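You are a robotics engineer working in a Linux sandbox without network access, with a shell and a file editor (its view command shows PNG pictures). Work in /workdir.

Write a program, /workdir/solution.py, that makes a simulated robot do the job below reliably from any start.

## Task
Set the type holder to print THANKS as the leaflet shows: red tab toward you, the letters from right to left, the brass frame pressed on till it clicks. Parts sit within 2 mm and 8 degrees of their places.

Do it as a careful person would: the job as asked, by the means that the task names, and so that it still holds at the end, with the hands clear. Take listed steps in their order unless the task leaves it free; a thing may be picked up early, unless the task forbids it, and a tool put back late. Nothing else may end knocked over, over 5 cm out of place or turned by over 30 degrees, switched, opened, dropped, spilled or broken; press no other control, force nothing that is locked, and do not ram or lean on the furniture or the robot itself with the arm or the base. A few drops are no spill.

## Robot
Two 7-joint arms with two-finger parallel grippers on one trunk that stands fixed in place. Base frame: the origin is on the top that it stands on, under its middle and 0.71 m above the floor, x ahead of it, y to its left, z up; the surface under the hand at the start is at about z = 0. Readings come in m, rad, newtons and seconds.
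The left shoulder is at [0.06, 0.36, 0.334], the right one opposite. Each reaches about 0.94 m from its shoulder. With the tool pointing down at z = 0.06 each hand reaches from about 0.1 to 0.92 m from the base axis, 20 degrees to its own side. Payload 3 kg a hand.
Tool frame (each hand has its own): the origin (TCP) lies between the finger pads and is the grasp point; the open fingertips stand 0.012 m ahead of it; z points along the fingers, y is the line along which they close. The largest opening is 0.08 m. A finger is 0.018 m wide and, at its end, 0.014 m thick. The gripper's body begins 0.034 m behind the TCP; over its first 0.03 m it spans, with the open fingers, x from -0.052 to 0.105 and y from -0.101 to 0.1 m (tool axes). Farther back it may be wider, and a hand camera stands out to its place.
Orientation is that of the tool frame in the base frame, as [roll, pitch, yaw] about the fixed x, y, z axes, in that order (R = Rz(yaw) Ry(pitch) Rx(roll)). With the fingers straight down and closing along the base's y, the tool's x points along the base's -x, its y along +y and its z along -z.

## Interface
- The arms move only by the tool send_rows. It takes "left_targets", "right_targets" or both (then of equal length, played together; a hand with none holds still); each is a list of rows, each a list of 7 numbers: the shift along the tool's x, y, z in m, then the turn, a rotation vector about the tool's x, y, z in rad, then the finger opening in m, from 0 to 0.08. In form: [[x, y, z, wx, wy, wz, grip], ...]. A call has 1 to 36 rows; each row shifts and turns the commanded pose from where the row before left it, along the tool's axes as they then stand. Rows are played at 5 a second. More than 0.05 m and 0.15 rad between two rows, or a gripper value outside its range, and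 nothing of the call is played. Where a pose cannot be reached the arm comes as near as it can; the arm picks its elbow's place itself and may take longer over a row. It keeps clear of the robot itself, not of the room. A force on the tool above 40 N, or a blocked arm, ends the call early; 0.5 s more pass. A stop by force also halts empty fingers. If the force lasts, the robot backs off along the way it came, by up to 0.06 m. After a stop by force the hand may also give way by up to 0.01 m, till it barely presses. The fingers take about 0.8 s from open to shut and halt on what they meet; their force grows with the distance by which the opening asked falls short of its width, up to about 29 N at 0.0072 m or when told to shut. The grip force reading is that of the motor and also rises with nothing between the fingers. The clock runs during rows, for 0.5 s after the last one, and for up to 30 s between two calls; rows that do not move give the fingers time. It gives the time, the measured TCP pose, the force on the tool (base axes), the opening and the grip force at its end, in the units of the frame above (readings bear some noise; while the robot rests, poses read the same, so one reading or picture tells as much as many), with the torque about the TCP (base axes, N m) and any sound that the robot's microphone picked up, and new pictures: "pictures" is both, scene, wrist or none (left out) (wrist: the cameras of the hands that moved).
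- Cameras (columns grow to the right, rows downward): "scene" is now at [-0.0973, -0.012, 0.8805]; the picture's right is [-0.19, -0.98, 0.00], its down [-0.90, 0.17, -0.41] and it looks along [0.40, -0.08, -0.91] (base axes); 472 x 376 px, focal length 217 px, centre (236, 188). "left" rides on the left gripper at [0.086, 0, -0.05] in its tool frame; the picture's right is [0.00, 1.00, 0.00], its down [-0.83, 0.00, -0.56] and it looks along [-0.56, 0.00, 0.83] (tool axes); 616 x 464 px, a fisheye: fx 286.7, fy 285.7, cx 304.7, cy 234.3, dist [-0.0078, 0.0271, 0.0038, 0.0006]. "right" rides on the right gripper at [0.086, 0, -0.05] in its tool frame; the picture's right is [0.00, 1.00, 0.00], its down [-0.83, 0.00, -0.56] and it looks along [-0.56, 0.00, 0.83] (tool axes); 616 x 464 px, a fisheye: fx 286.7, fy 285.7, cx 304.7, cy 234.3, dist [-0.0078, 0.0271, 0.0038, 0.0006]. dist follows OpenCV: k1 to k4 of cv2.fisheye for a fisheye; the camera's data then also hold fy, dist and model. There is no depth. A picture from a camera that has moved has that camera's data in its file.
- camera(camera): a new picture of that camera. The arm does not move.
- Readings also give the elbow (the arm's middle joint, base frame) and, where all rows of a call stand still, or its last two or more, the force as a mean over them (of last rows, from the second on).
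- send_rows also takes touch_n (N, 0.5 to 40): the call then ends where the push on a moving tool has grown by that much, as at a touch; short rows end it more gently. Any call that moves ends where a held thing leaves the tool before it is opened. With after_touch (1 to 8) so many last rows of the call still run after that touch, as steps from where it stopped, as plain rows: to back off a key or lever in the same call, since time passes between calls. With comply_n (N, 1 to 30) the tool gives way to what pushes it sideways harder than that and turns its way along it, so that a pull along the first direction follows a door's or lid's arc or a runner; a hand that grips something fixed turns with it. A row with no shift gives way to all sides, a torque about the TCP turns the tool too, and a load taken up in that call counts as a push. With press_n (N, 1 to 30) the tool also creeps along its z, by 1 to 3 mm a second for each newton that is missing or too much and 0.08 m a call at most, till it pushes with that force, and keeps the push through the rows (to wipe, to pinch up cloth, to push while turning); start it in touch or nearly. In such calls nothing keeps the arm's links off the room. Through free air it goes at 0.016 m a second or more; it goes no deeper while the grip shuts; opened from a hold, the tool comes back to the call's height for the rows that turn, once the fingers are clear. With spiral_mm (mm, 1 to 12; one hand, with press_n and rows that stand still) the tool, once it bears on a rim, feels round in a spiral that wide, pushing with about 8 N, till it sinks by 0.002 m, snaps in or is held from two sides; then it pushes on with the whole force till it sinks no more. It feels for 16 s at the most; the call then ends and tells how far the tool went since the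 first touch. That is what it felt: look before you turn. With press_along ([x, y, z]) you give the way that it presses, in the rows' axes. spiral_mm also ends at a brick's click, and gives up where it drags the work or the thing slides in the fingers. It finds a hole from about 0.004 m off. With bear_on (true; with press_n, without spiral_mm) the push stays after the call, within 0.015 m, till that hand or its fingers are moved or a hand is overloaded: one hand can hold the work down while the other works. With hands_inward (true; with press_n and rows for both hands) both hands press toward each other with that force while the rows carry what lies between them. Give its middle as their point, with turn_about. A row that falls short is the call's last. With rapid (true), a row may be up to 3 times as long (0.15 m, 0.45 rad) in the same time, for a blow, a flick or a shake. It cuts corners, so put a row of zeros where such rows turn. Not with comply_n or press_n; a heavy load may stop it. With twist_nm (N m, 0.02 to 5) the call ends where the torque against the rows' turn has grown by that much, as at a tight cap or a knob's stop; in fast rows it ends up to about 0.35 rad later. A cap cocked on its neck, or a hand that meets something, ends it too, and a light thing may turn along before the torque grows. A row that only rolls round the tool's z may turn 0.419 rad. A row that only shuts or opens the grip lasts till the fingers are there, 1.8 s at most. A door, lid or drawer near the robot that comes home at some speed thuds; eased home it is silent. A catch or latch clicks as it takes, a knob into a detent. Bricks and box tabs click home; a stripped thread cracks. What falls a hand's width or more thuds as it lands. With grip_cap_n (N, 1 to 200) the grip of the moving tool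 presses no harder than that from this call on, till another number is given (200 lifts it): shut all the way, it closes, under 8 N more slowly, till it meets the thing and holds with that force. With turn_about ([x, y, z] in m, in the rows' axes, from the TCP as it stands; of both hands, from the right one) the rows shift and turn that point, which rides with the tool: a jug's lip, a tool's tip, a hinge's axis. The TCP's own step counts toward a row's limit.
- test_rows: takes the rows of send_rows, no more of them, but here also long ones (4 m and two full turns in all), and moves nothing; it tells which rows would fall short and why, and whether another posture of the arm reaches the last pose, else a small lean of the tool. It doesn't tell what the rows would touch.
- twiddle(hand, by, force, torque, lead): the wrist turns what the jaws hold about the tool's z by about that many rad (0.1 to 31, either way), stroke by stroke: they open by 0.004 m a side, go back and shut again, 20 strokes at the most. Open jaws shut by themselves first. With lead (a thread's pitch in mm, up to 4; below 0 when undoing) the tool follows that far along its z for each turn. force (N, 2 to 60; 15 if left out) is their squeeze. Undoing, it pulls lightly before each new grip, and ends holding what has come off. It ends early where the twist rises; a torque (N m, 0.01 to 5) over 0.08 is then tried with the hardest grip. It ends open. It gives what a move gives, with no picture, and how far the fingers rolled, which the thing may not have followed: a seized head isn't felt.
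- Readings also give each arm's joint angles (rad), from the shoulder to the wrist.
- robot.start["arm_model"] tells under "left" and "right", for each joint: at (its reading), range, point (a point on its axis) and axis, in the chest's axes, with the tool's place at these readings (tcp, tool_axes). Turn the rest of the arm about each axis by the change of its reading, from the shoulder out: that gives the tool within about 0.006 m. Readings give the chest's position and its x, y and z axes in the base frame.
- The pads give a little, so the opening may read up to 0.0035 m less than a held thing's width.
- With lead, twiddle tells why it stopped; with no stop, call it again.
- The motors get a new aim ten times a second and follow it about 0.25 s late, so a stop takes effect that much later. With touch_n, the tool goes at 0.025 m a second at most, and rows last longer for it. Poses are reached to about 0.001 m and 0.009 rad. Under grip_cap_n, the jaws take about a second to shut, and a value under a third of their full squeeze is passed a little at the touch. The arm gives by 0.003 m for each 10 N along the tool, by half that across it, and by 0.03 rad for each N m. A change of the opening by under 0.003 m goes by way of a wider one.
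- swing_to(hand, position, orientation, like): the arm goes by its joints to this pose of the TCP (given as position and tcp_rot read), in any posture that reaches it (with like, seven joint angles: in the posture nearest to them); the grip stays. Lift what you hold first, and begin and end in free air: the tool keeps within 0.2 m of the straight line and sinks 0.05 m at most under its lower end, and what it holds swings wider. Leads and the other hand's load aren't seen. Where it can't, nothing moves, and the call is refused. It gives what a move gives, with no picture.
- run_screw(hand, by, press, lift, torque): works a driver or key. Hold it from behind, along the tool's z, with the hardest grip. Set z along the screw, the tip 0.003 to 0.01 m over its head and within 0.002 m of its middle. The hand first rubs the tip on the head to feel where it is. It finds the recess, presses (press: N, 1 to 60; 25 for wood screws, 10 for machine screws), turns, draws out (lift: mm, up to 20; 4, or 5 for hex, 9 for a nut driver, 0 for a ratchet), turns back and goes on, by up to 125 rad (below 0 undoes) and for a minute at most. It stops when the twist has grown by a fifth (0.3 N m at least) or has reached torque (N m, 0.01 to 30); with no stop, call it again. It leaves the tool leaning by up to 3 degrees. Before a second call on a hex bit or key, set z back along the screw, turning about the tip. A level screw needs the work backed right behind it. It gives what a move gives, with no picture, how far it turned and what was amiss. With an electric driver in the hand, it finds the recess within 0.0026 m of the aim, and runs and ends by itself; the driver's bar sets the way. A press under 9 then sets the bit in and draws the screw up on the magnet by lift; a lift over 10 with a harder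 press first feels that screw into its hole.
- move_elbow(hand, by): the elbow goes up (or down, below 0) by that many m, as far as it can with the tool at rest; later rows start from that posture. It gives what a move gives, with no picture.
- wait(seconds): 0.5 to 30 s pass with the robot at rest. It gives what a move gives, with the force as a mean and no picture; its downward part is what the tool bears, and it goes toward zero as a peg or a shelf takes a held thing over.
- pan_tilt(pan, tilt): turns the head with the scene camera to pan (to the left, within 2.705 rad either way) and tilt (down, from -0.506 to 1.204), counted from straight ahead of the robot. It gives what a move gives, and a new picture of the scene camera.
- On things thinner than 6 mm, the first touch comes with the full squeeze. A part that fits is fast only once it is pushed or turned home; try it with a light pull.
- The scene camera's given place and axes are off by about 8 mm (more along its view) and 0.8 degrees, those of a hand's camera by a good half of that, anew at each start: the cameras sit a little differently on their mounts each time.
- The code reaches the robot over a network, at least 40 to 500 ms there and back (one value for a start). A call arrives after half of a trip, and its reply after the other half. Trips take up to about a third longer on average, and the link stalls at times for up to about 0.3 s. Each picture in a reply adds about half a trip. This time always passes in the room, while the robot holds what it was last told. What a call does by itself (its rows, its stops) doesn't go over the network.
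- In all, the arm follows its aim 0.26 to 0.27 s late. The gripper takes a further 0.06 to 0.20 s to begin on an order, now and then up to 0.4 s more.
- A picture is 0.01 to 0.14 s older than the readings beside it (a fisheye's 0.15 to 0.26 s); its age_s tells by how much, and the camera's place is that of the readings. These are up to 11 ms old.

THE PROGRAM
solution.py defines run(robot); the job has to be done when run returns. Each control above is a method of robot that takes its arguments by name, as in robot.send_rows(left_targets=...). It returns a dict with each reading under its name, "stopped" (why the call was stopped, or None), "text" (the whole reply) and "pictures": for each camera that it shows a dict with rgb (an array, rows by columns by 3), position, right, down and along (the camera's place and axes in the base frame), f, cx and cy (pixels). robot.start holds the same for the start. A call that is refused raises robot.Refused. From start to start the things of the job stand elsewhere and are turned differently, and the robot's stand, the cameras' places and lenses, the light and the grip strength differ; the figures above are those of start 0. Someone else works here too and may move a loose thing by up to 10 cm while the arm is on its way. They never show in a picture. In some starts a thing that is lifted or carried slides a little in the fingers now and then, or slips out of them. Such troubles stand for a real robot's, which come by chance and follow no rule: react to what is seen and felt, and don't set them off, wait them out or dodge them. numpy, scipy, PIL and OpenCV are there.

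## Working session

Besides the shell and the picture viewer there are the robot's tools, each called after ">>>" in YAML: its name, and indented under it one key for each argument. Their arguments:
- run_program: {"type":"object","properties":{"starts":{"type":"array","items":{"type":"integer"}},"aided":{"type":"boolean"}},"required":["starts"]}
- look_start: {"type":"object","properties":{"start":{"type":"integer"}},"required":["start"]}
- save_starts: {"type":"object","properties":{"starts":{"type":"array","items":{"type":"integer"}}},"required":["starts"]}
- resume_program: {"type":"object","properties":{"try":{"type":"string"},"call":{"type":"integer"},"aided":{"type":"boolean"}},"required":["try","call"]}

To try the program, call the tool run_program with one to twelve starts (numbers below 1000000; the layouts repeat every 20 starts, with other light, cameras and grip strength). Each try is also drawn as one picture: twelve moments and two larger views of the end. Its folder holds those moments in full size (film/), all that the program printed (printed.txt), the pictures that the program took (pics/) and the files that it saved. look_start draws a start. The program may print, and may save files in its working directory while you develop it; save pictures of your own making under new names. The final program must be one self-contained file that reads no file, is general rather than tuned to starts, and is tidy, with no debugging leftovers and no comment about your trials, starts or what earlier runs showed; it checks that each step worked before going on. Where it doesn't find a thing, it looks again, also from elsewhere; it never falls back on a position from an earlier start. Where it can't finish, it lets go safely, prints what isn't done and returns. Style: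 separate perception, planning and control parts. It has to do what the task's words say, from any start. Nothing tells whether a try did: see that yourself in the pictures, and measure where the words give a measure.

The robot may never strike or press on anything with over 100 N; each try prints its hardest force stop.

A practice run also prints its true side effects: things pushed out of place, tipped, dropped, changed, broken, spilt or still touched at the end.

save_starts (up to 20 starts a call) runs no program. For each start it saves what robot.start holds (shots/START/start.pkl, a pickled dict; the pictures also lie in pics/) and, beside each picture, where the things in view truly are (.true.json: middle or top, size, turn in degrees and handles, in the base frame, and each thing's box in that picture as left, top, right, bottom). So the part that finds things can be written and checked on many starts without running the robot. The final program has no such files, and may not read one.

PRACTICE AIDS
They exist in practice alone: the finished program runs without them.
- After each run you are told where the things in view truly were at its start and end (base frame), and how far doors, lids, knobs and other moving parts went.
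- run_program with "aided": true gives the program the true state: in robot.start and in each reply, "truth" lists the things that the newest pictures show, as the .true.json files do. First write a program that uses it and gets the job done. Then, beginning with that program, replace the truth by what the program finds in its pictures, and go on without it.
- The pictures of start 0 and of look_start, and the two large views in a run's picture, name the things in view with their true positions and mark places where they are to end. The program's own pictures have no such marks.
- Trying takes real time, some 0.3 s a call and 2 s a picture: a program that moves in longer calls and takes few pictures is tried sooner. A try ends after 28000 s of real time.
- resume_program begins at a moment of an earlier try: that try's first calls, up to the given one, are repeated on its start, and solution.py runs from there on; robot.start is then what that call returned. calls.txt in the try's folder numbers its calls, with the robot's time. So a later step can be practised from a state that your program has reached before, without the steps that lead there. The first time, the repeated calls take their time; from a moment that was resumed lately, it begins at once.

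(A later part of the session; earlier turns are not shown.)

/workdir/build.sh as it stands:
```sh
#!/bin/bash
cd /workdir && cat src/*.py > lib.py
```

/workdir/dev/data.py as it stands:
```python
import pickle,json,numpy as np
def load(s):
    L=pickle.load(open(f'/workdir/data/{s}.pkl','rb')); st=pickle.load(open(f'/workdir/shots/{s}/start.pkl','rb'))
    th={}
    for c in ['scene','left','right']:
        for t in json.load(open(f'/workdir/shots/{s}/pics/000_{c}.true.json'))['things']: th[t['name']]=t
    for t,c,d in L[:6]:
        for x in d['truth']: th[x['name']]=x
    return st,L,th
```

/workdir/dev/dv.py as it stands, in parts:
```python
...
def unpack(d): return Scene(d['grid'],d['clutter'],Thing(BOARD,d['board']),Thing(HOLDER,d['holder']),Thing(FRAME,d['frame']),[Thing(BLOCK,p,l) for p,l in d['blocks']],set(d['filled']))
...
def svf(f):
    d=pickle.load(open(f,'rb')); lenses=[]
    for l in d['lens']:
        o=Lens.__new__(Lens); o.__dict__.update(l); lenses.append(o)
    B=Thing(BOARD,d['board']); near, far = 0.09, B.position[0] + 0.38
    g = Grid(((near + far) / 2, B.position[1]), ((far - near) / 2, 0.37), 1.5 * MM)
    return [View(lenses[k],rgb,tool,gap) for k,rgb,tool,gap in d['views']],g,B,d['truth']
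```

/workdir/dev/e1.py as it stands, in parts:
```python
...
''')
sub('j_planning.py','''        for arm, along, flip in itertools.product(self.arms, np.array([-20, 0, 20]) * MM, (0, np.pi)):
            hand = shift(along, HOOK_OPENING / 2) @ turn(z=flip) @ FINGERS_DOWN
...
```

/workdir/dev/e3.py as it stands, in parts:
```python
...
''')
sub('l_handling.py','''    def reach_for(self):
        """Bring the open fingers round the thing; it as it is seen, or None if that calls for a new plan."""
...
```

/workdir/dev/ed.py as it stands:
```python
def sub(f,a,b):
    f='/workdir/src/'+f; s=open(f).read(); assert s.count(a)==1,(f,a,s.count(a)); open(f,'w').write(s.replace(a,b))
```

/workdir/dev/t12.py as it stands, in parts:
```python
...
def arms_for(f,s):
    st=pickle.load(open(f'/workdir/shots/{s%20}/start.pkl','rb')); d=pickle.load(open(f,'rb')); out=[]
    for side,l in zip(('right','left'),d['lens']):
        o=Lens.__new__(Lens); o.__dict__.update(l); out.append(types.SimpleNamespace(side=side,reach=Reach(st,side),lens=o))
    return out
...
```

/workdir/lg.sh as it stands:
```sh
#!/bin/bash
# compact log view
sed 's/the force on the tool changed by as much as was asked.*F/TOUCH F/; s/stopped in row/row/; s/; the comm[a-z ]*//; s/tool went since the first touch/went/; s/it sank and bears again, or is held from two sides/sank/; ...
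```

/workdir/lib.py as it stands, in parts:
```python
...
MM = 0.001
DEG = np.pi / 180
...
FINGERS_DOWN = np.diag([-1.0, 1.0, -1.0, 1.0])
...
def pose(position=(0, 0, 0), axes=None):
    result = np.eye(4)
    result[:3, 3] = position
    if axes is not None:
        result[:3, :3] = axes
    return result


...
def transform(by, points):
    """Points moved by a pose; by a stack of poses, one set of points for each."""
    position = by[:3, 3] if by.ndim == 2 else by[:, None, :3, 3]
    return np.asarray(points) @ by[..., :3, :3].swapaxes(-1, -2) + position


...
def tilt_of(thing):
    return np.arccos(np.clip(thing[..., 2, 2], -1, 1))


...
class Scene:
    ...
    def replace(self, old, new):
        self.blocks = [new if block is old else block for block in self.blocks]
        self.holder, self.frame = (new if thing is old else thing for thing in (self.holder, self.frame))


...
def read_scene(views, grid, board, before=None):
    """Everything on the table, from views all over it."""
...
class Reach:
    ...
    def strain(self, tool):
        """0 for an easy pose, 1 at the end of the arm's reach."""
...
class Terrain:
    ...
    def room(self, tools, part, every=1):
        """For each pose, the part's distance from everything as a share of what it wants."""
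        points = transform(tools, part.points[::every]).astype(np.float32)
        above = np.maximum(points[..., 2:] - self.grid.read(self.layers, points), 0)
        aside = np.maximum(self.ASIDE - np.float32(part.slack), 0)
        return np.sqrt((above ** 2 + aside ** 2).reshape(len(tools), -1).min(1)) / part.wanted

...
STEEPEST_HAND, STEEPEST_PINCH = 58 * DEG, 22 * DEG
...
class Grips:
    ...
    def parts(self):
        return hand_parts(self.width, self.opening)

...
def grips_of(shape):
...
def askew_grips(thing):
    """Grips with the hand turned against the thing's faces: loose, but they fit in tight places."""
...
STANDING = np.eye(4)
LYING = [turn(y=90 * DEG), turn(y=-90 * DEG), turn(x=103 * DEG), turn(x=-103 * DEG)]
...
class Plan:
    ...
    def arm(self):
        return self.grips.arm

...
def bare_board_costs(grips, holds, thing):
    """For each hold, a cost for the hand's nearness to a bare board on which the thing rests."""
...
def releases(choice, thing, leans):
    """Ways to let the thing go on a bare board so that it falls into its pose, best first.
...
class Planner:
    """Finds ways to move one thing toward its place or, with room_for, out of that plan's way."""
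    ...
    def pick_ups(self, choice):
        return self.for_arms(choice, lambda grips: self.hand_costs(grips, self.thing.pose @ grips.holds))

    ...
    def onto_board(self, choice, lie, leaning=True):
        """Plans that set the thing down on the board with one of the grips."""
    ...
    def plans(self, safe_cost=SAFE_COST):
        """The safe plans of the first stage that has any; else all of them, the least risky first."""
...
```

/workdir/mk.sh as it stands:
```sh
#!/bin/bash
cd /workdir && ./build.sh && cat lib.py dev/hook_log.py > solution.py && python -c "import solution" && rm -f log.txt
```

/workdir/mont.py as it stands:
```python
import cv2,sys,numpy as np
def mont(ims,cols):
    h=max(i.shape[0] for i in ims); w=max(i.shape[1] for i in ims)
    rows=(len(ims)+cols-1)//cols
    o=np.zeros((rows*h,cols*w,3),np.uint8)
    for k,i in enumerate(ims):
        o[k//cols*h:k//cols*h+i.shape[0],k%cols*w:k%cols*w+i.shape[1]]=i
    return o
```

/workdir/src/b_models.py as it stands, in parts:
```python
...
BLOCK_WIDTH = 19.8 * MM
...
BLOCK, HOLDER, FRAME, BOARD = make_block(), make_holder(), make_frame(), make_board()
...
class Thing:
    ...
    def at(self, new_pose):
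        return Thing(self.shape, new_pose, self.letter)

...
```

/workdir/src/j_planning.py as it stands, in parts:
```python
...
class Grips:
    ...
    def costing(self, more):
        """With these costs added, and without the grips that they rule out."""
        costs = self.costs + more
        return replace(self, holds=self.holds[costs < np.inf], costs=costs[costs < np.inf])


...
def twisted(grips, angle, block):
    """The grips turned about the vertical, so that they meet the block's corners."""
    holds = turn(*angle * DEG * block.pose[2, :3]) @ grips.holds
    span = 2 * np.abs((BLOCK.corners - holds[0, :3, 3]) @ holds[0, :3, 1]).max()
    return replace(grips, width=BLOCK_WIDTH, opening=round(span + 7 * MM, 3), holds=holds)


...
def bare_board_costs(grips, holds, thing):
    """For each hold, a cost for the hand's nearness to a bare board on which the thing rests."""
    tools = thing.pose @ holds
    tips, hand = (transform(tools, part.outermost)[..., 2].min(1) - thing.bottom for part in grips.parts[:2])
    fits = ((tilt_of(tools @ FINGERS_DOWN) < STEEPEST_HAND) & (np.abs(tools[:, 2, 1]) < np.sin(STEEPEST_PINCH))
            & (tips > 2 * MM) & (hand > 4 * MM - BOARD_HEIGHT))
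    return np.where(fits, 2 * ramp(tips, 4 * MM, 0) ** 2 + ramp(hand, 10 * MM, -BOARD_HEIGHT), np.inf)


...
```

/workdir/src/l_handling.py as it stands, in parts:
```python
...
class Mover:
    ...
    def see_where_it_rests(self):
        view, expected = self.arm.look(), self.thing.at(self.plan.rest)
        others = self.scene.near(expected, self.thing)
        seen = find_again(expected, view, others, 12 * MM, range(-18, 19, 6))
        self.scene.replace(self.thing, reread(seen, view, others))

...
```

```bash
cd /workdir; cat src/m_survey.py src/n_job.py; cat dev/hook_log.py
```

```text
# =============================================================================
# The job: looking round
# =============================================================================
# Camera places for a survey: ahead of and outward from the board's middle, height, and pitch.
SURVEY_PLACES = [(-0.04, 0.19, 0.31, 22), (0.11, 0.19, 0.31, 20), (0.15, 0.055, 0.32, 18),
                 (0.04, 0.07, 0.31, 28), (-0.07, 0.05, 0.28, 18)]


class Surveyor:
    """Takes the pictures from which the whole scene is read."""

    def __init__(self, arms):
        self.arms = arms
        self.board = None

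    def find_board(self):
        """Look from high up, from one place after another, till the board is seen."""
        for arm, (ahead, aside) in itertools.product(self.arms, [(0.36, 0.05), (0.36, 0.3), (0.55, 0.15)]):
            view = arm.look(tool_pose((ahead, aside * arm.reach.outward, 0.42), pitch=25 * DEG))
            found = colour_guesses(BOARD, [view], Grid(view.eye, 0.5, 5 * MM))
            arm.park()
            if found:
                return Thing(BOARD, found[0])
        raise Trouble("the board is not to be seen")

    def overview(self, arm, jitter):
        middle, views = self.board.position * (1, 1, 0), []
        for ahead, aside, height, pitch in SURVEY_PLACES:
            eye = middle + (ahead, aside * arm.reach.outward, height) + jitter
            tool = camera_at(arm.lens.mount, eye, 0, pitch * DEG)
            if not views:
                arm.move(placed(tool, [*tool[:2, 3], TRAVEL_HEIGHT]))
            views.append(arm.look(tool))
        return views

    def calibrate(self, arm, views):
        """Add views of the holder from other sides and correct the camera's mount by them."""
        found = colour_guesses(HOLDER, views, Grid(self.board.position, 0.3, 3 * MM))
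        if not found:
            raise Trouble("the holder is not to be seen")
        holder = Thing(HOLDER, found[0])
        for yaws in ((20, 40), (80, 100), (140, 160)):
            poses = [aimed_at(arm.lens.mount, holder.position, -arm.reach.outward * yaw * DEG, pitch * DEG, 0.22)
                     for yaw in yaws for pitch in (15, 25, 35, 45)]
            tool = min(poses, key=arm.reach.strain)
            if arm.can_follow([tool]):
                views.append(arm.look(tool))
        if not calibrate(arm.lens, holder, views):
            raise Trouble(f"the {arm.side} camera's views of the holder do not agree")

    def survey(self, jitter, before):
        for arm in self.arms:
            arm.park()
            arm.lens = arm.lens or arm.look().lens
        self.board = self.board or self.find_board()
        views = []
        for arm in self.arms:
            own = self.overview(arm, jitter)
            if not arm.lens.calibrated:
                self.calibrate(arm, own)
            arm.park()
            views += own
        guesses = colour_guesses(BOARD, views, Grid(self.board.position, 0.3, 4 * MM), 2)
        score, self.board = find_large(BOARD, guesses, views)
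        if score < LEAST_LARGE_SCORE:
            self.board = None
            raise Trouble("the board is not to be seen")
        near, far = 0.09, self.board.position[0] + 0.38
        grid = Grid(((near + far) / 2, self.board.position[1]), ((far - near) / 2, 0.37), 1.5 * MM)
        return read_scene(views, grid, self.board, before)


# =============================================================================
# The job: step by step
# =============================================================================
MOST_SURVEYS, MOST_STEPS_PER_PART, MOST_REACH_TESTS = 14, 10, 12


def is_at(thing, places):
    return any(np.linalg.norm(thing.position - place) < 6 * MM for place in places)


class Job:
    def __init__(self, robot):
        self.robot = robot
        self.arms = [Arm(robot, side) for side in ("right", "left")]
        self.surveyor = Surveyor(self.arms)
        self.scene = self.mover = None
        self.looked_at, self.troubled_at = [], []
        self.steps = 0

    def make_way_for(self, arm):
        for other in self.arms:
            if other is not arm:
                other.park()
        arm.unwind()

    def forget_refusals(self):
        for arm in self.arms:
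            arm.reach.refused = []

    def advance(self, thing, room_for=None):
        """Take the thing one stage further, or out of another plan's way; whether that could be tried.

        The longer a part takes, the more risk is accepted.
        """
        for _ in range(MOST_REACH_TESTS):
            planner = Planner(self.scene, self.arms, thing, room_for=room_for)
            plans = planner.plans(SAFE_COST + 0.25 * self.steps)
            if not plans:
                break
            plan = plans[0]
            self.make_way_for(plan.arm)
            mover = self.mover = Mover(self.scene, planner.terrain, plan)
            if mover.can_reach(plan.take, plan.leave) and mover.approach():
                mover.carry_out()
                return True
            plan.arm.reach.refused.append(plan.leave if mover.can_reach(plan.take) else plan.take)
        return False

    def clear_way_for(self, thing):
        """Set aside a part of the stamp that keeps the thing from being moved; whether there was one."""
        movable = [other for other in (*self.scene.word_blocks(), self.scene.frame) if other is not thing]
        plans = Planner(self.scene, self.arms, thing, ignored=movable).plans()[:100]
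        blockers = [[other for other in movable if other.gap_to(space).min() < 12 * MM]
                    for space in (plan.space for plan in plans)]
        blocked = [(plan, others) for plan, others in zip(plans, blockers) if others]
        plan, others = min(blocked, key=lambda pair: len(pair[1]), default=(None, []))
        return any(self.advance(other, plan) for other in others)

    def read_next_letter(self):
        """Look closely at a block whose letter is unread or seen twice; whether there was one."""
        scene = self.scene
        letters = [block.letter for block in scene.blocks + scene.seated]
        for block in scene.blocks:
            if (block.letter and letters.count(block.letter) == 1) or is_at(block, self.looked_at):
                continue
            self.looked_at.append(block.position)
            for arm, tool in letter_views(scene, self.arms, block)[:3]:
                self.make_way_for(arm)
                route = Terrain(scene).route(arm.reach, arm.aim, tool, FULL_OPENING)
                if arm.can_follow(route):
                    arm.opening = FULL_OPENING
                    view, others = arm.look(*route), scene.near(block)
                    with contextlib.suppress(Trouble):
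                        scene.replace(block, reread(find_again(block, view, others), view, others))
                    return True
        return False

    def step(self):
        """One move of the job, in its order: the holder, the letters, the frame."""
        scene, missing = self.scene, self.scene.missing_letters()
        if not holder_is_ready(scene):
            things = [scene.holder]
        elif missing:
            things = [block for block in scene.blocks if block.letter == missing[0]]
            if not things and self.read_next_letter():
                return
            things = things or [block for block in scene.blocks if not block.letter]
        else:
            things = [scene.frame]
        if not things:
            raise Trouble(f"the {missing[0]} is not to be seen")
        if not (any(map(self.advance, things)) or any(map(self.clear_way_for, things))):
            self.forget_refusals()
            raise Trouble(f"there is no way to take the {things[0].shape.name}")
        self.steps += 1

    def is_done(self):
        return not self.scene.missing_letters() and frame_is_on(self.scene.frame, self.scene.holder)

    def drop_ghosts(self):
        """Forget an unread block that is one too many and could not be found or gripped before."""
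        for block in self.scene.word_blocks():
            surplus = len(self.scene.word_blocks()) > len(self.scene.missing_letters())
            if surplus and not block.letter and is_at(block, self.troubled_at):
                self.scene.blocks.remove(block)

    def learn_from_trouble(self):
        mover = self.mover
        if mover:
            self.troubled_at.append(mover.thing.position)
            if mover.trying is not None or mover.is_holding:
                mover.arm.reach.refused.append(mover.plan.leave if mover.trying is None else mover.trying)

    def work(self, jitter):
        self.scene = self.surveyor.survey(jitter, self.scene)
        self.looked_at, self.steps = [], 0
        self.drop_ghosts()
        while not self.is_done():
            if self.steps == MOST_STEPS_PER_PART:
                raise Trouble("the job is making no headway")
            filled = len(self.scene.filled)
            self.step()
            if len(self.scene.filled) > filled:
                self.steps = 0
                self.forget_refusals()

    def clear_hands(self):
        """Put back what is held and park both hands, as far as that can be done."""
        actions = ([self.mover.put_back] if self.mover else []) + [arm.park for arm in self.arms]
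        self.mover = None
        for action in actions:
            with contextlib.suppress(Trouble, self.robot.Refused):
                action()

    def run(self):
        jitters = np.random.default_rng(0).uniform(-1, 1, (MOST_SURVEYS, 3)) * (0.03, 0.03, 0.01)
        jitters[0] = 0
        for jitter in jitters:
            try:
                self.work(jitter)
                self.clear_hands()
                print(f"Done: the holder is set for {WORD} and the frame is on.")
                return
            except (Trouble, self.robot.Refused, ValueError) as trouble:
                print(f"Looking again: {trouble}")
                self.learn_from_trouble()
                self.clear_hands()
        missing = self.scene.missing_letters() if self.scene else WORD
        print(f"Not done: letters not set: {' '.join(missing) or 'none'}; the frame is not on.")


def run(robot):
    Job(robot).run()


# ---------------- dev hooks ----------------
import pickle, time as _time
_LOG=open('log.txt','w'); _T=[0.0]; _TR={}; _N=[0]; _V=[0]
def L(*a): print(f'[{_N[0]} {_T[0]:.0f}s]',*a,file=_LOG,flush=True)
def _mm(v): return np.round(np.asarray(v)*1e3,1).tolist()
def _d6(a,b): o=offset(a,b); return f'{_mm(o[:3])} {np.round(o[3:]/DEG,1).tolist()}'
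class _Counting:
    def __init__(s,r): s._r=r; s.start=r.start; s.Refused=r.Refused
    def __getattr__(s,n):
        f=getattr(s._r,n)
        def g(**k):
            _N[0]+=1; r=f(**k)
            if n=='test_rows':
                if 'fall short' in r['text']: L('  test:',r['text'][:170])
                return r
            _T[0]=r.get('time_s',_T[0])
            for t in r.get('truth') or []: _TR[t['name']]=t
            extra=[l for l in r['text'].split('\n') if l.startswith(('stopped','heard','the right tool','the left tool')) or 'out of reach' in l]
            if extra or n!='send_rows': L('  >>',n,' | '.join(e[:125] for e in extra),'F',[r[h+'_contact_force'] for h in ('left','right') if h+'_targets' in k])
            return r
        return g
def _pv(v): return (v.rgb.astype('u1'),v.tool,v.gap,dict(vars(v.lens)))
def _pt(t): return (t.shape.name,t.pose,t.letter)
def _dump(kind,view,**k):
    _V[0]+=1; pickle.dump(dict(view=_pv(view),**k),open(f'v{_V[0]:03d}_{kind}.pkl','wb')); return _V[0]
def _truth(t):
    c=transform(t.pose,{BLOCK:[0,0,.002],HOLDER:[0,0,-.011],FRAME:[0,0,-.007]}[t.shape])
    o=[x for x in _TR.values() if t.shape.name in x['name']]
    if not o: return ''
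    x=min(o,key=lambda x:np.linalg.norm(c-x['centre'])); return f"truth {x['name'][:8]} {_mm(c-x['centre'])} tilt {x.get('tilt')}"
_rs=read_scene; _S=[0]
def read_scene(views,grid,board,before):
    ls=list(dict.fromkeys(v.lens for v in views)); _S[0]+=1
    pickle.dump(dict(views=[(ls.index(v.lens),v.rgb.astype('u1'),v.tool,v.gap) for v in views],lens=[vars(l) for l in ls],board=board.pose,truth=dict(_TR)),open('sv.pkl' if _S[0]==1 else f'sv{_S[0]}.pkl','wb'))
    sc=_rs(views,grid,board,before)
    L('SCENE filled',sc.filled,'holder',_mm(sc.holder.position),round(yaw_of(sc.holder.pose)/DEG,1),'frame',_mm(sc.frame.position),'t%.0f'%(tilt_of(sc.frame.pose)/DEG),' '.join(f'{b.letter}@{b.position[0]*1e3:.0f},{b.position[1]*1e3:.0f},{b.position[2]*1e3:.0f}t{tilt_of(b.pose)/DEG:.0f}' for b in sc.blocks))
    return sc
_fa=find_again
def find_again(thing,view,others,*a,**k):
    n=_dump('again',view,thing=_pt(thing),others=[_pt(o) for o in others],a=a,k=k)
    try: r=_fa(thing,view,others,*a,**k)
    except Trouble: L(f'  v{n} again',thing.shape.name,'FAILED',_truth(thing)); raise
    L(f'  v{n} again',thing.shape.name,'%.2f'%score_of(r,view,others),_d6(thing.pose,r.pose),_truth(r)); return r
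_fh=find_held
def find_held(held,view):
    n=_dump('held',view,thing=_pt(held))
    r=_fh(held,view); w=r.at(view.tool@r.pose)
    L(f'  v{n} held','%.2f'%agreement(w,[view]),_d6(np.eye(4),r.pose@inverse(held.pose)),'gap %.1f'%(view.gap*1e3),_truth(w)); return r
_co=Mover.carry_out
def _carry(s):
    p=s.plan; t=p.thing.pose@p.hold; g=p.goal@p.hold; pit=lambda t: np.degrees(np.arcsin(t[2,0]))
    L(f"PLAN {p.thing.shape.name} {p.thing.letter} tilt{tilt_of(p.thing.pose)/DEG:.0f} {p.arm.side} c{p.cost:.1f} w{p.grips.width*1e3:.0f}/{p.grips.opening*1e3:.0f} y{p.arm.reach.yaw(t)/DEG:.0f}p{pit(t):.0f}>y{p.arm.reach.yaw(g)/DEG:.0f}p{pit(g):.0f}",'SEAT' if not p.stages_left else f"lean{np.linalg.norm(offset(p.rest,p.goal)[3:])/DEG:.0f} rest{tilt_of(p.rest)/DEG:.0f} at {_mm(p.rest[:2,3])} later {p.later:.1f}")
    pickle.dump(dict(grid=s.scene.grid.__dict__,clutter=s.scene.clutter.astype('f2'),board=s.scene.board.pose,holder=s.scene.holder.pose,frame=s.scene.frame.pose,blocks=[(b.pose,b.letter) for b in s.scene.blocks],filled=s.scene.filled,take=t,leave=g),open(f'p{_N[0]:03d}.pkl','wb'))
    _co(s)
Mover.carry_out=_carry
_lu=Mover.line_up
def _line(s,tool,*a):
    s.arm._seat=tool; _lu(s,tool,*a)
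Mover.line_up=_line
_pr=Arm.press
def _press(s,f,**k):
    r=_pr(s,f,**k); L('  pressed',f,k,_mm(s.tool[:3,3]-s._seat[:3,3]),r); return r
Arm.press=_press
_pb=pocket_block
def pocket_block(holder,index,views,others):
    r=_pb(holder,index,views,others)
    if len(views)==1: L('  pocket',index,r and (r.letter,round(seat_error(r,holder.pose@pocket(index),True)*1e3,1)))
    return r
_fo=frame_is_on
def frame_is_on(f,h):
    r=_fo(f,h)
    if distance(f.pose,h.pose)<.02: L('  frame_is_on',r,_d6(h.pose@FRAME_SEAT,f.pose))
    return r
_ti=Trouble.__init__
def _tinit(s,*a): _ti(s,*a); L('TROUBLE',*a)
Trouble.__init__=_tinit
_run=run
def run(robot):
    t0=_time.time(); _run(_Counting(robot)); L('END real %.0f s'%(_time.time()-t0))
_lt=Job.learn_from_trouble
def _learn(s):
    import sys,traceback
    if not isinstance(sys.exc_info()[1],Trouble): L('TROUBLE EXC',traceback.format_exc())
    _lt(s)
Job.learn_from_trouble=_learn
_rr=reread
def reread(t,v,o):
    r=_rr(t,v,o)
    if r.letter!=t.letter: L('  READ',t.letter,'->',r.letter)
    return r
_cds=Arm.come_down_straight
def _straight(s,t):
    j=np.round(s.joints/DEG).astype(int).tolist(); _cds(s,t); L('  STRAIGHTENED',j,'->',np.round(s.joints/DEG).astype(int).tolist())
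Arm.come_down_straight=_straight

_ft=Arm.feel_toward
def _feel(s,t,f,step):
    r=_ft(s,t,f,step)
    if f==TOUCH_FORCE and step==MM: L('  felt',r,_mm(s.tool[:3,3]-s._seat[:3,3]))
    return r
Arm.feel_toward=_feel
```

```bash
cd /workdir; cat dev/ed.py; cat dev/t31.py; cat dev/dv.py | head -60; cat dev/hook_stress.py
```

```text
def sub(f,a,b):
    f='/workdir/src/'+f; s=open(f).read(); assert s.count(a)==1,(f,a,s.count(a)); open(f,'w').write(s.replace(a,b))
from dv import *
import sys
f=sys.argv[1]; p=np.array(eval(sys.argv[2]))
V,g,B,tr=svf(f)
sc=read_scene(V,g,B)
pickle.dump(pack(sc),open('/tmp/sc.pkl','wb'))
b=min(sc.blocks,key=lambda b:np.linalg.norm(b.position-p)); print(b.pose,b.letter)
ims=[crop(v,[b],half=70,k=3) for v in nearest_views(b.position,V,5)]
im=draw_scene(sc,1); i=sc.grid.index(b.position); i=np.array(sc.grid.shape)-1-i
ims.append(cv2.resize(np.pad(im,((70,70),(70,70),(0,0)))[i[0]:i[0]+140,i[1]:i[1]+140],(420,420),interpolation=0))
save(ims,3)
import sys; sys.path[:0]=['/workdir','/workdir/dev']
from lib import *
import lib, pickle, time
from data import load
from mont import mont
np.set_printoptions(precision=3,suppress=True,linewidth=200)
def toolof(d,h): return pose(d[h+'_position'],Rotation.from_euler('xyz',d[h+'_tcp_rot']).as_matrix())
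def views_of(L):
    t,h,d=L[0]; lens=Lens(d['pictures'][h],toolof(d,h))
    V=[View(lens,d['pictures'][h]['rgb'],toolof(d,h),d[h+'_finger_gap']) for t,h,d in L]
    for v,l in zip(V,L): v.tag=l[0]
    return lens,V
def crop(view,things,centre=None,half=60,k=4,others=()):
    c=view.project(np.array(centre if centre is not None else things[0].position)); 
    M=np.array([[k,0,k*(half-c[0])],[0,k,k*(half-c[1])]])
    im=cv2.convertScaleAbs(cv2.warpAffine(view.rgb[...,::-1],M,(2*half*k,2*half*k),flags=cv2.INTER_CUBIC),alpha=1.4)
    for t in things:
        e=visible_edges(t,view,others)
        for u in view.project(transform(t.pose,e.points)): cv2.circle(im,tuple((M@np.r_[u,1]*16).astype(int)),16,(255,255,0),-1,cv2.LINE_AA,4)
    return im
def save(ims,cols,name='a'): cv2.imwrite(f'/workdir/v/{name}.png',mont(ims,cols))
def calibrated(s):
    st,L,th=load(s); lens,V=views_of(L); lens.mount,H,F,B=pickle.load(open(f'/workdir/data/cal{s}.pkl','rb')); lens.calibrated=True
    [v.update() for v in V]
    return V,th,Thing(HOLDER,H),Thing(FRAME,F),Thing(BOARD,B)
def hcol(h):
    u=np.interp(h,[0,.012,.04,.08,.2],[0,70,170,220,255]).astype('u1'); im=cv2.applyColorMap(u,cv2.COLORMAP_TURBO); im[h<-.005]=0; return im
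def ortho(V,g,z):
    S=[sample(v.rgb,v.pixels_of(g,z)) for v in V]; W=[sample(v.shown,v.pixels_of(g,z))[...,None] for v in V]
    return cv2.convertScaleAbs((sum(s*w for s,w in zip(S,W))/(sum(W)+1e-3))[...,::-1],alpha=1.3)
import glob,os
def sv(s):
    f=f'/workdir/data/sv{s}.pkl'
    if not os.path.exists(f): os.system(f"cp {sorted(glob.glob(f'/workdir/runs/*_start{s}/sv.pkl'))[-1]} {f}")
    d=pickle.load(open(f,'rb')); lenses=[]
    for l in d['lens']:
        o=Lens.__new__(Lens); o.__dict__.update(l); lenses.append(o)
    return [View(lenses[k],rgb,tool,gap) for k,rgb,tool,gap in d['views']],Thing(BOARD,d['board']),d['truth']
def pack(sc): return dict(grid=sc.grid,clutter=sc.clutter,board=sc.board.pose,holder=sc.holder.pose,frame=sc.frame.pose,blocks=[(b.pose,b.letter) for b in sc.blocks],filled=sc.filled)
def unpack(d): return Scene(d['grid'],d['clutter'],Thing(BOARD,d['board']),Thing(HOLDER,d['holder']),Thing(FRAME,d['frame']),[Thing(BLOCK,p,l) for p,l in d['blocks']],set(d['filled']))
def scene_of(s): return unpack(pickle.load(open(f'/workdir/data/scene{s}.pkl','rb')))
def draw_scene(sc,k=1.0):
    h=np.maximum(sc.clutter,sc.grid.highest(np.vstack([t.skin for t in sc.things()]))); h=np.where(h>0,h,-1)
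    return cv2.resize(hcol(h)[::-1,::-1],None,fx=k,fy=k,interpolation=0)
SH={s.name:s for s in (BLOCK,HOLDER,FRAME,BOARD)}
def ut(t): return Thing(SH[t[0]],t[1],t[2])
def uv(v):
    o=Lens.__new__(Lens); o.__dict__.update(v[3]); return View(o,v[0],v[1],v[2])
def rec(run,n):
    d=pickle.load(open(glob.glob(f'/workdir/runs/{run}/v{n:03d}_*.pkl')[0],'rb')); d['view']=uv(d['view']); d['thing']=ut(d['thing']); d['others']=[ut(o) for o in d.get('others',[])]; return d
def svf(f):
    d=pickle.load(open(f,'rb')); lenses=[]
    for l in d['lens']:
        o=Lens.__new__(Lens); o.__dict__.update(l); lenses.append(o)
    B=Thing(BOARD,d['board']); near, far = 0.09, B.position[0] + 0.38
    g = Grid(((near + far) / 2, B.position[1]), ((far - near) / 2, 0.37), 1.5 * MM)
    return [View(lenses[k],rgb,tool,gap) for k,rgb,tool,gap in d['views']],g,B,d['truth']


# ---- practice only: let held blocks fall on the way, to test the recovery ----
_RNG=[None]; _LEFT=[STRESS]
def _maybe_drop(s):
    if _RNG[0] is None: _RNG[0]=np.random.default_rng(int(abs(s.scene.board.position[0])*1e7)%100000)
    rng=_RNG[0]
    if s.thing.shape is BLOCK and _LEFT[0] and rng.random()<0.45:
        _LEFT[0]-=1; arm=s.arm
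        end=raised(s.tool_for(s.plan.goal),HOVER); r=s.route(end)
        way=[]; last=arm.aim
        for p in r: way+=list(arm.reach.stages(last,p,0.02,0.13)); last=p
        k=int(rng.integers(0,len(way)))
        arm.move(*[p for p in r[:1] if len(r)==3],way[k]) if k else None
        L('DROPPED',s.thing.letter,'at',_mm(arm.tool[:3,3]))
        arm.grip(s.grips.width+0.008); arm.move(raised(arm.aim,0.03)); arm.grip(s.grips.width-SQUEEZE); s.check_grip()
_pu=Mover.pick_up
def _pick(s,seen):
    _pu(s,seen); _maybe_drop(s)
Mover.pick_up=_pick
```

```bash
cd /workdir; export OMP_NUM_THREADS=1; python - <<'E'
import sys; sys.path.insert(0,'dev')
from ed import sub
sub('l_handling.py','12 * MM, range(-18, 19, 6))','12 * MM, range(-36, 37, 6))')
sub('j_planning.py','return replace(grips, width=BLOCK_WIDTH, opening=round(span + 7 * MM, 3), holds=holds)','turned = replace(grips, width=BLOCK_WIDTH, opening=round(span + 7 * MM, 3), holds=holds)\n    return turned.costing((angle / 45) ** 2)')
E
./build.sh; cat dev/t33.py; ls runs/041_start98 | head -50
```

```text
from dv import *
from t12 import arms_for
import sys,copy
def stand_of(tr):
    st=tr['phone stand']; return Thing(Shape('x',[box(*(np.array(st['size'])*1e3))],BOARD.edges),pose(st['centre'])@turn(z=st['yaw']*DEG))
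def raw_map(d,g):
    p=d['points']; company = cKDTree(p).query_ball_point(p, 5 * MM, return_length=True)
    p = p[company >= np.where(p[:, 2] > 20 * MM, 22, 8)]
    return np.maximum(d['leaflet'],g.highest(np.c_[p[:, :2], np.maximum(p[:, 2] + MM, LEAST_CLUTTER)]))
def samples(s,n):
    d=pickle.load(open(f'/workdir/data/full{s}.pkl','rb')); sc=unpack(d['sc']); rng=np.random.default_rng(s)
    raw=raw_map(d,sc.grid); occ=sc.grid.grown(np.maximum(raw,sc.grid.highest(np.vstack([t.skin for t in sc.things()]))),4*MM); st=stand_of(d['truth']); out=[]
    while len(out)<n:
        p=rng.uniform((-.1,-.225),(.21,.225)); u=rng.random()
        lie=STANDING if u<.6 else turn(x=np.pi) if u<.68 else LYING[rng.integers(4)]
        R=turn(z=rng.uniform(0,6.3))@lie; b=Thing(BLOCK,R,'T'); w=sc.board.position[:2]+p
        b=b.at(pose([*w,-b.bottom])@R)
        if sc.grid.read(occ,b.skin).max()>0 or st.gap_to(b.skin[::5]).min()<4*MM: continue
        out.append(b)
    return d,sc,raw,st,out
if __name__=='__main__':
    res=[]
    for s in range(80+int(sys.argv[1]),100,2):
        d,sc,raw,st,bs=samples(s,25); arms=arms_for(d['f'],s); cl=sc.clutter
        for k,b in enumerate(bs):
            r=[]
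            for m in (cl,raw):
                sc.clutter=m; pl=Planner(sc,arms,b)
                c=pl.pick_ups(grips_of(BLOCK)) or pl.pick_ups(askew_grips(BLOCK))
                r.append(min([g.costs.min() for g in c],default=np.inf))
                if r[0]<3: break
            res.append((s,k,r))
            if r[0]>=3: print(s,k,(b.position[:2]*1e3).round(),'rel',((b.position-sc.board.position)[:2]*1e3).round(),'tilt %.0f'%(tilt_of(b.pose)/DEG),np.round(r,1),'stand %.0f'%(st.gap_to(b.skin[::5]).min()*1e3),'leaflet',sc.grid.read(sc.grid.grown(d['leaflet'],.04),b.position).round(2),flush=True)
    print('n',len(res))
calls.txt
film
film.png
log.txt
p068.pkl
p091.pkl
p112.pkl
p134.pkl
pics
printed.txt
solution.py
sv.pkl
sv10.pkl
sv11.pkl
sv12.pkl
sv13.pkl
sv14.pkl
sv2.pkl
sv3.pkl
sv4.pkl
sv5.pkl
sv6.pkl
sv7.pkl
sv8.pkl
sv9.pkl
v001_again.pkl
v002_again.pkl
v003_again.pkl
v004_again.pkl
v005_again.pkl
v006_again.pkl
v007_held.pkl
v008_again.pkl
v009_again.pkl
v010_again.pkl
v011_held.pkl
v012_again.pkl
v013_again.pkl
v014_again.pkl
v015_again.pkl
v016_again.pkl
v017_again.pkl
v018_again.pkl
v019_again.pkl
v020_again.pkl
v021_again.pkl
v022_again.pkl
v023_again.pkl
v024_again.pkl
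v025_again.pkl
```

```bash
cd /workdir/dev; export OMP_NUM_THREADS=1; sed -n 1,14p t12.py; cat > t37.py <<'E'
from dv import *
from t12 import arms_for
f='/workdir/runs/041_start98/sv2.pkl'
V,g,B,tr=svf(f)
sc=read_scene(V,g,B)
arms=arms_for(f,98)
print([(b.letter,(b.position*1e3).round()) for b in sc.blocks],sc.filled)
b=[b for b in sc.blocks if b.letter=='A'] or [b for b in sc.blocks if not b.letter]
t=time.time(); pl=Planner(sc,arms,b[0]).plans(); print(len(pl),time.time()-t)
if pl: p=pl[0]; print(p.cost,p.later,p.grips.width,p.grips.opening,p.grips.force,p.arm.side,p.stages_left)
E
python t37.py
```

```text
from dv import *
from t7 import show
import types
def arms_for(f,s):
    st=pickle.load(open(f'/workdir/shots/{s%20}/start.pkl','rb')); d=pickle.load(open(f,'rb')); out=[]
    for side,l in zip(('right','left'),d['lens']):
        o=Lens.__new__(Lens); o.__dict__.update(l); out.append(types.SimpleNamespace(side=side,reach=Reach(st,side),lens=o))
    return out
if __name__=='__main__':
    sc=unpack(pickle.load(open('/workdir/data/sc_017_start16_sv3.pkl','rb'))); arms=arms_for('/workdir/runs/017_start16/sv5.pkl',16)
    b=next(b for b in sc.blocks if tilt_of(b.pose)>1 and b.position[1]<0)
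    for n in (9,16,20,30,40):
        d=rec('017_start16',n); t=find_again(d['thing'],d['view'],d['others'],*d['a'],**d['k']); t.letter='H'; sc.replace(b,t); b=t
        pl=Planner(sc,arms,b); seats=seats_for(sc.holder,b)
[(None, array([ 412., -177.,   13.])), ('S', array([498.,  18.,  18.])), ('E', array([380.,  40.,  24.])), ('K', array([ 298., -153.,   12.])), ('L', array([443., -20.,  24.])), ('N', array([ 392., -115.,   24.]))] {0, 1}
0 0.8036463260650635
```

```bash
cd /workdir/dev; export OMP_NUM_THREADS=1; python t31.py /workdir/runs/041_start98/sv2.pkl "(0.412,-0.177,0.013)"
```

```text
[[-0.88   0.101  0.465  0.412]
 [ 0.476  0.176  0.862 -0.177]
 [ 0.005  0.979 -0.202  0.013]
 [ 0.     0.     0.     1.   ]] None
```

View /workdir/v/a.png

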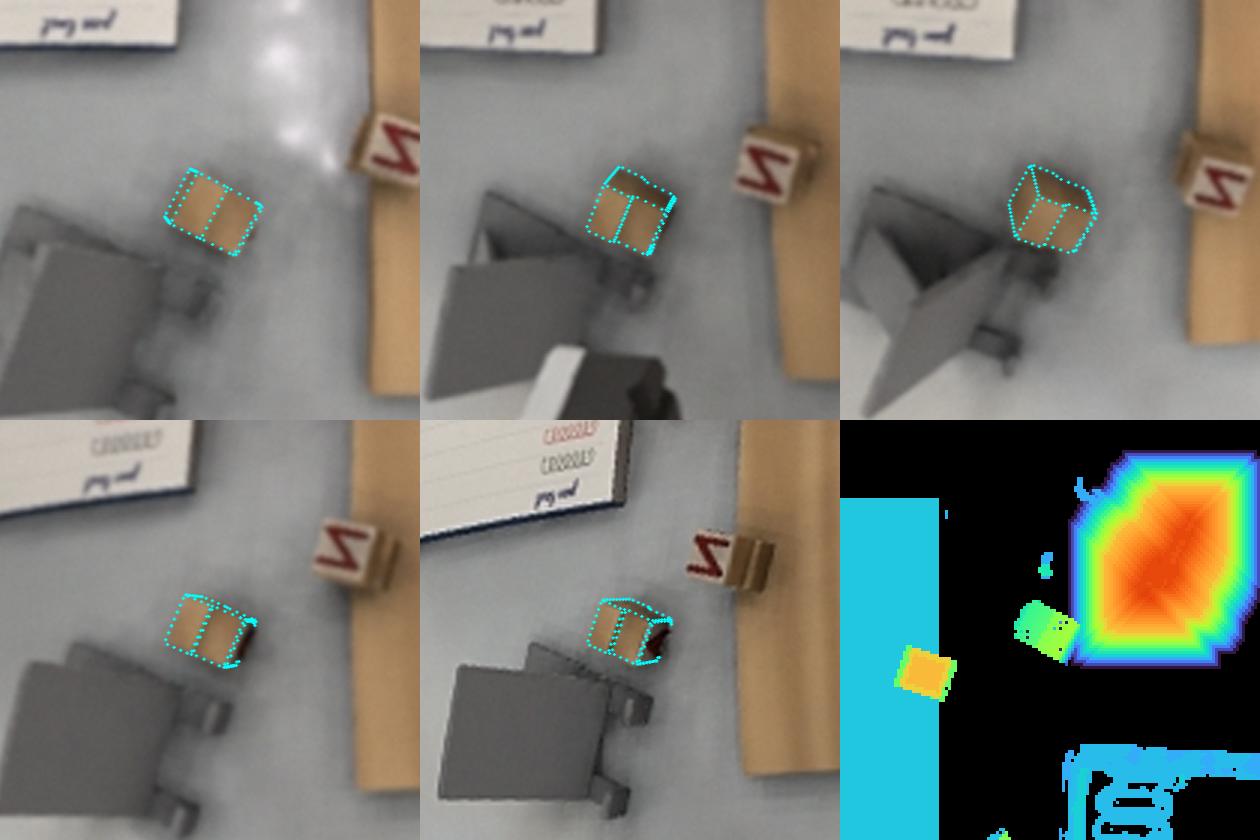

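```bash
cd /workdir/dev; export OMP_NUM_THREADS=1; cat > t38.py <<'E'
from dv import *
from t12 import arms_for
f='/workdir/runs/041_start98/sv2.pkl'
sc=unpack(pickle.load(open('/tmp/sc.pkl','rb')))
arms=arms_for(f,98)
b=[b for b in sc.blocks if not b.letter][0]
pl=Planner(sc,arms,b)
for name,ch in (('n',grips_of(BLOCK)),('a',askew_grips(b))):
    c=pl.pick_ups(ch)
    print(name,len(c),[(g.arm.side,len(g.holds),round(g.costs.min(),1),round(g.width*1e3),round(g.opening*1e3)) for g in c])
    for g in ch:
        tools=b.pose@g.holds; ok=tilt_of(tools@FINGERS_DOWN)<STEEPEST_HAND
        if not ok.any(): continue
        tools=tools[ok]
        rooms=np.array([pl.terrain.room(tools,p) for p in g.parts]); best=rooms.min(0).argmax()
        if rooms.min(0).max()>0.1: print('  ',round(g.width*1e3),round(g.opening*1e3),rooms[:,best].round(2),'tilt %.0f'%(tilt_of(tools[best]@FINGERS_DOWN)/DEG),[float(a.reach.strain(tools[best]).round(2)) for a in arms])
E
python t38.py
```

```text
n 0 []
a 1 [('left', 2, np.float64(4.4), 20, 40)]
   20 40 [0.54 0.49 2.96] tilt 12 [1.51, 0.0]
   20 43 [0.12 0.29 3.33] tilt 19 [0.86, 0.0]
   20 40 [0.19 0.42 2.97] tilt 19 [0.0, 0.52]
```

```bash
cd /workdir/dev; export OMP_NUM_THREADS=1; cat >> t38.py <<'E'
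g=c[0]
print(g.costs, [(b.pose@h).round(2) for h in g.holds])
for lie in [STANDING]+LYING:
    r=releases(c,b.at(lie),[0]); print(len(r), bare_board_costs(g,g.holds,b.at(lie)))
    ps=pl.onto_board(c,lie,False); print('  plans',len(ps),ps and (ps[0].cost,ps[0].later))
tools=b.at(LYING[2]).pose@g.holds
print([transform(tools,p.outermost)[...,2].min(1)-b.at(LYING[2]).bottom for p in g.parts[:2]], b.bottom)
E
python t38.py
```

```text
n 0 []
a 1 [('left', 2, np.float64(4.4), 20, 40)]
   20 40 [0.54 0.49 2.96] tilt 12 [1.51, 0.0]
   20 43 [0.12 0.29 3.33] tilt 19 [0.86, 0.0]
   20 40 [0.19 0.42 2.97] tilt 19 [0.0, 0.52]
[4.382 4.462] [array([[-0.11,  0.99,  0.02,  0.41],
       [ 0.97,  0.11, -0.2 , -0.16],
       [-0.2 , -0.01, -0.98,  0.02],
       [ 0.  ,  0.  ,  0.  ,  1.  ]]), array([[-0.11,  0.99,  0.01,  0.41],
       [ 0.99,  0.11, -0.12, -0.16],
       [-0.12, -0.01, -0.99,  0.02],
       [ 0.  ,  0.  ,  0.  ,  1.  ]])]
0 [inf inf]
  plans 0 []
0 [inf inf]
  plans 0 []
0 [inf inf]
  plans 0 []
0 [inf inf]
  plans 0 []
0 [inf inf]
  plans 0 []
[array([0.001, 0.002]), array([0.033, 0.042])] 0.00036623549518301386
```

```bash
cd /workdir/dev; export OMP_NUM_THREADS=1; python - <<'E'
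from ed import sub
sub('j_planning.py','(tips > 2 * MM)','(tips > 1.5 * MM)')
E
../build.sh; python t38.py | tail -12; python t37.py
```

```text
       [ 0.  ,  0.  ,  0.  ,  1.  ]])]
0 [inf inf]
  plans 0 []
0 [inf inf]
  plans 0 []
0 [inf inf]
  plans 0 []
1 [  inf 0.701]
  plans 602 (np.float64(5.115777424919368), np.float64(1.1179204447992286))
0 [inf inf]
  plans 0 []
[array([0.001, 0.002]), array([0.033, 0.042])] 0.00036623549518301386
[(None, array([ 412., -177.,   13.])), ('S', array([498.,  18.,  18.])), ('E', array([380.,  40.,  24.])), ('K', array([ 298., -153.,   12.])), ('L', array([443., -20.,  24.])), ('N', array([ 392., -115.,   24.]))] {0, 1}
222 2.810082197189331
5.115777424919368 1.1179204447992286 0.0198 0.04 12 left 2
```

```bash
cd /workdir; ./mk.sh; ./lg.sh 041_start98 150 | grep -E "SCENE|PLAN|TROUBLE|READ|DROPPED|END" | head -12; sed -n 135,160p runs/041_start98/calls.txt | cut -c1-150
```

```text
[54 97s] SCENE filled set() holder [299.9,9.9,34.0] -90.0 frame [222.8,10.0,26.5] t0 None@446,-144,10t89 S@498,18,17t32 None@360,169,13t101 E@380,40,2
[57 127s]   READ None -> A
[68 154s] PLAN block None tilt102 right c2.2 w20/32 y63p37>y135p-37 lean28 rest0 at [439.6,-80.1] later 0.7
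[87 194s]   READ None -> T
[91 197s] PLAN block T tilt0 right c0.7 w20/32 y136p-0>y-0p0 SEAT
[112 230s] PLAN block H tilt0 right c0.7 w20/32 y39p-0>y90p-0 SEAT
[134 270s] PLAN block A tilt90 left c1.0 w20/32 y-115p-10>y-45p-10 lean0 rest90 at [439.6,-80.1] later 1.3
[140 278s] DROPPED A at [444.2,-139.9,66.9]
[143 282s] TROUBLE the block is not held as it should be
[173 338s] SCENE filled {0,1} holder [300.0,9.5,34.0] -90.1 frame [222.8,9.8,26.5] t0 None@412,-177,13t102 S@498,18,18t33 E@380,40,24t0 K@298,-153,12t
[176 364s]   READ None -> A
[176 364s] TROUBLE there is no way to take the block
135 271.6 s send_rows
136 272.6 s send_rows
137 274.4 s send_rows
138 275.9 s send_rows
139 277.1 s send_rows
140 278.2 s send_rows
141 279.6 s send_rows
142 280.5 s send_rows
143 281.7 s send_rows
144 283.0 s send_rows
145 284.2 s send_rows
146 286.1 s send_rows
147 291.5 s send_rows
148 294.9 s send_rows
149 296.4 s send_rows
150 297.4 s send_rows
151 299.2 s send_rows
152 300.2 s send_rows
153 301.8 s send_rows
154 302.9 s send_rows
155 304.4 s send_rows
156 305.5 s send_rows
157 306.9 s send_rows
158 307.9 s send_rows
159 310.0 s send_rows
160 314.6 s send_rows
```

>>> resume_program:
  try: "041_start98"
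  call: 146
  aided: true

```text
start 98: the program ran to its end; ended at 855 s after 286 calls; force stops 0; side effects: none; picture: runs/043_start98/film.png
truly, at the start (base frame, m): type holder middle [0.295, 0.01, 0.023], turned -90.0 degrees; letter t block middle [0.361, 0.171, 0.012], turned -26.0 degrees; letter h block middle [0.422, 0.095, 0.026], turned 39.0 degrees; letter a block middle [0.446, -0.145, 0.01], turned 133.0 degrees; letter n block middle [0.392, -0.115, 0.026], turned -17.0 degrees; letter k block middle [0.298, -0.153, 0.014], turned -55.0 degrees; letter s block middle [0.499, 0.018, 0.018], turned 114.0 degrees; brass frame middle [0.223, 0.01, 0.02], turned -90.0 degrees; stamp leaflet middle [0.648, 0.219, 0.133], turned -94.0 degrees; flask lid middle [0.767, -0.138, 0.147], turned -90.0 degrees; olive gel pen cap middle [0.45, 0.164, 0.004], turned 81.0 degrees; vacuum flask middle [0.767, -0.138, 0.073], turned -90.0 degrees; frosted gel pen cap middle [0.37, 0.19, 0.004], turned -97.0 degrees; remote control middle [0.729, -0.192, 0.007], turned -99.0 degrees; plain twin-tip pen cap middle [0.372, 0.262, 0.004], turned -142.0 degrees; peach gel pen cap middle [0.357, 0.244, 0.005], turned -170.0 degrees
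truly, at the end (base frame, m): type holder middle [0.295, 0.01, 0.023], turned -90.0 degrees; letter t block middle [0.3, -0.048, 0.036], turned -90.0 degrees; letter h block middle [0.3, -0.026, 0.036], turned 90.0 degrees; letter a block middle [0.3, -0.001, 0.036], turned -90.0 degrees; letter n block middle [0.3, 0.021, 0.036], turned 90.0 degrees; letter k block middle [0.3, 0.045, 0.036], turned -90.0 degrees; letter s block middle [0.3, 0.069, 0.036], turned -90.0 degrees; brass frame middle [0.3, 0.01, 0.03], turned -90.0 degrees; pen holder middle [0.477, 0.576, 0.051], turned -83.0 degrees; grey rollerball pen middle [0.334, 0.565, 0.005], turned -92.0 degrees; wooden pen tray middle [0.285, -0.55, 0.012], turned 0.0 degrees; olive gel pen middle [0.333, 0.529, 0.004], turned -94.0 degrees; thick black marker middle [0.332, 0.503, 0.008], turned -97.0 degrees; aqua click pen middle [0.4, 0.506, 0.005], turned -104.0 degrees; black brush pen middle [0.373, 0.484, 0.005], turned -98.0 degrees; black double marker middle [0.367, 0.472, 0.005], turned -99.0 degrees
truly, parts that move: pen button slides from 0 (shut) to 5 (open) mm: -0 at the start, -0 to -0 on the way, -0 at the end; right table drawer slides from 0 (shut) to 280 (open) mm: 0 at the start, 0 to 0 on the way, 0 at the end
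Looking again: the block is not held as it should be
Looking again: the right hand did not get there (stopped in row 9 (right hand): the held thing left the tool)
Done: the holder is set for THANKS and the frame is on.
```

```bash
cd /workdir; ./lg.sh 043_start98 170 | grep -E "SCENE|PLAN|TROUBLE|READ|DROPPED|END|stopped|FAILED" | head -60
```

```text
[50 373s] SCENE filled {0,1} holder [300.3,9.6,34.0] -90.0 frame [223.0,10.0,26.5] t0 None@413,-178,13t102 S@498,18,17t32 K@298,-153,12t0 E@380,40,24t0 L@443,-20,24t0 N@3
[53 399s]   READ None -> A
[57 404s] PLAN block A tilt102 left c5.0 w20/40 y-84p-7>y-190p-8 lean0 rest103 at [394.7,-50.3] later 1.1
[64 417s] TROUBLE the block is not held as it should be
[94 471s] SCENE filled {0,1} holder [300.2,9.5,34.1] -90.0 frame [223.0,9.8,26.5] t0 S@498,17,18t33 None@430,-79,25t104 K@298,-153,12t0 E@380,40,24t0 N@392,-115,24t0 L@44
[97 503s]   READ None -> A
[104 523s] PLAN block A tilt104 left c2.3 w20/32 y-211p44>y-90p-40 lean20 rest0 at [424.8,114.2] later 0.7
[125 562s] PLAN block A tilt0 right c0.7 w20/32 y1p0>y90p0 SEAT
[131 571s] TROUBLE the right hand did not get there (row 9 (right hand): the held thing left the tool)
[161 624s] SCENE filled {0,1} holder [300.2,9.7,34.0] -90.1 frame [222.9,10.0,26.5] t0 S@498,17,17t33 E@380,40,24t0 K@298,-153,12t0 L@443,-20,24t0 A@420,112,24t0 N@392,-1
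[165 652s] PLAN block A tilt0 right c0.7 w20/32 y5p0>y90p0 SEAT
[184 681s] PLAN block N tilt0 right c0.7 w20/32 y-17p0>y90p-0 SEAT
[203 719s] PLAN block K tilt0 left c0.7 w20/32 y-55p0>y-90p0 SEAT
[224 756s] PLAN block S tilt33 right c0.4 w20/32 y25p-2>y75p-31 lean4 rest0 at [379.5,-65.1] later 0.7
[244 792s] PLAN block S tilt0 right c0.7 w20/32 y-16p0>y90p-0 SEAT
[266 825s] PLAN frame None tilt0 right c2.0 w54/66 y90p0>y90p-0 SEAT
[286 855s] END real 566 s
```

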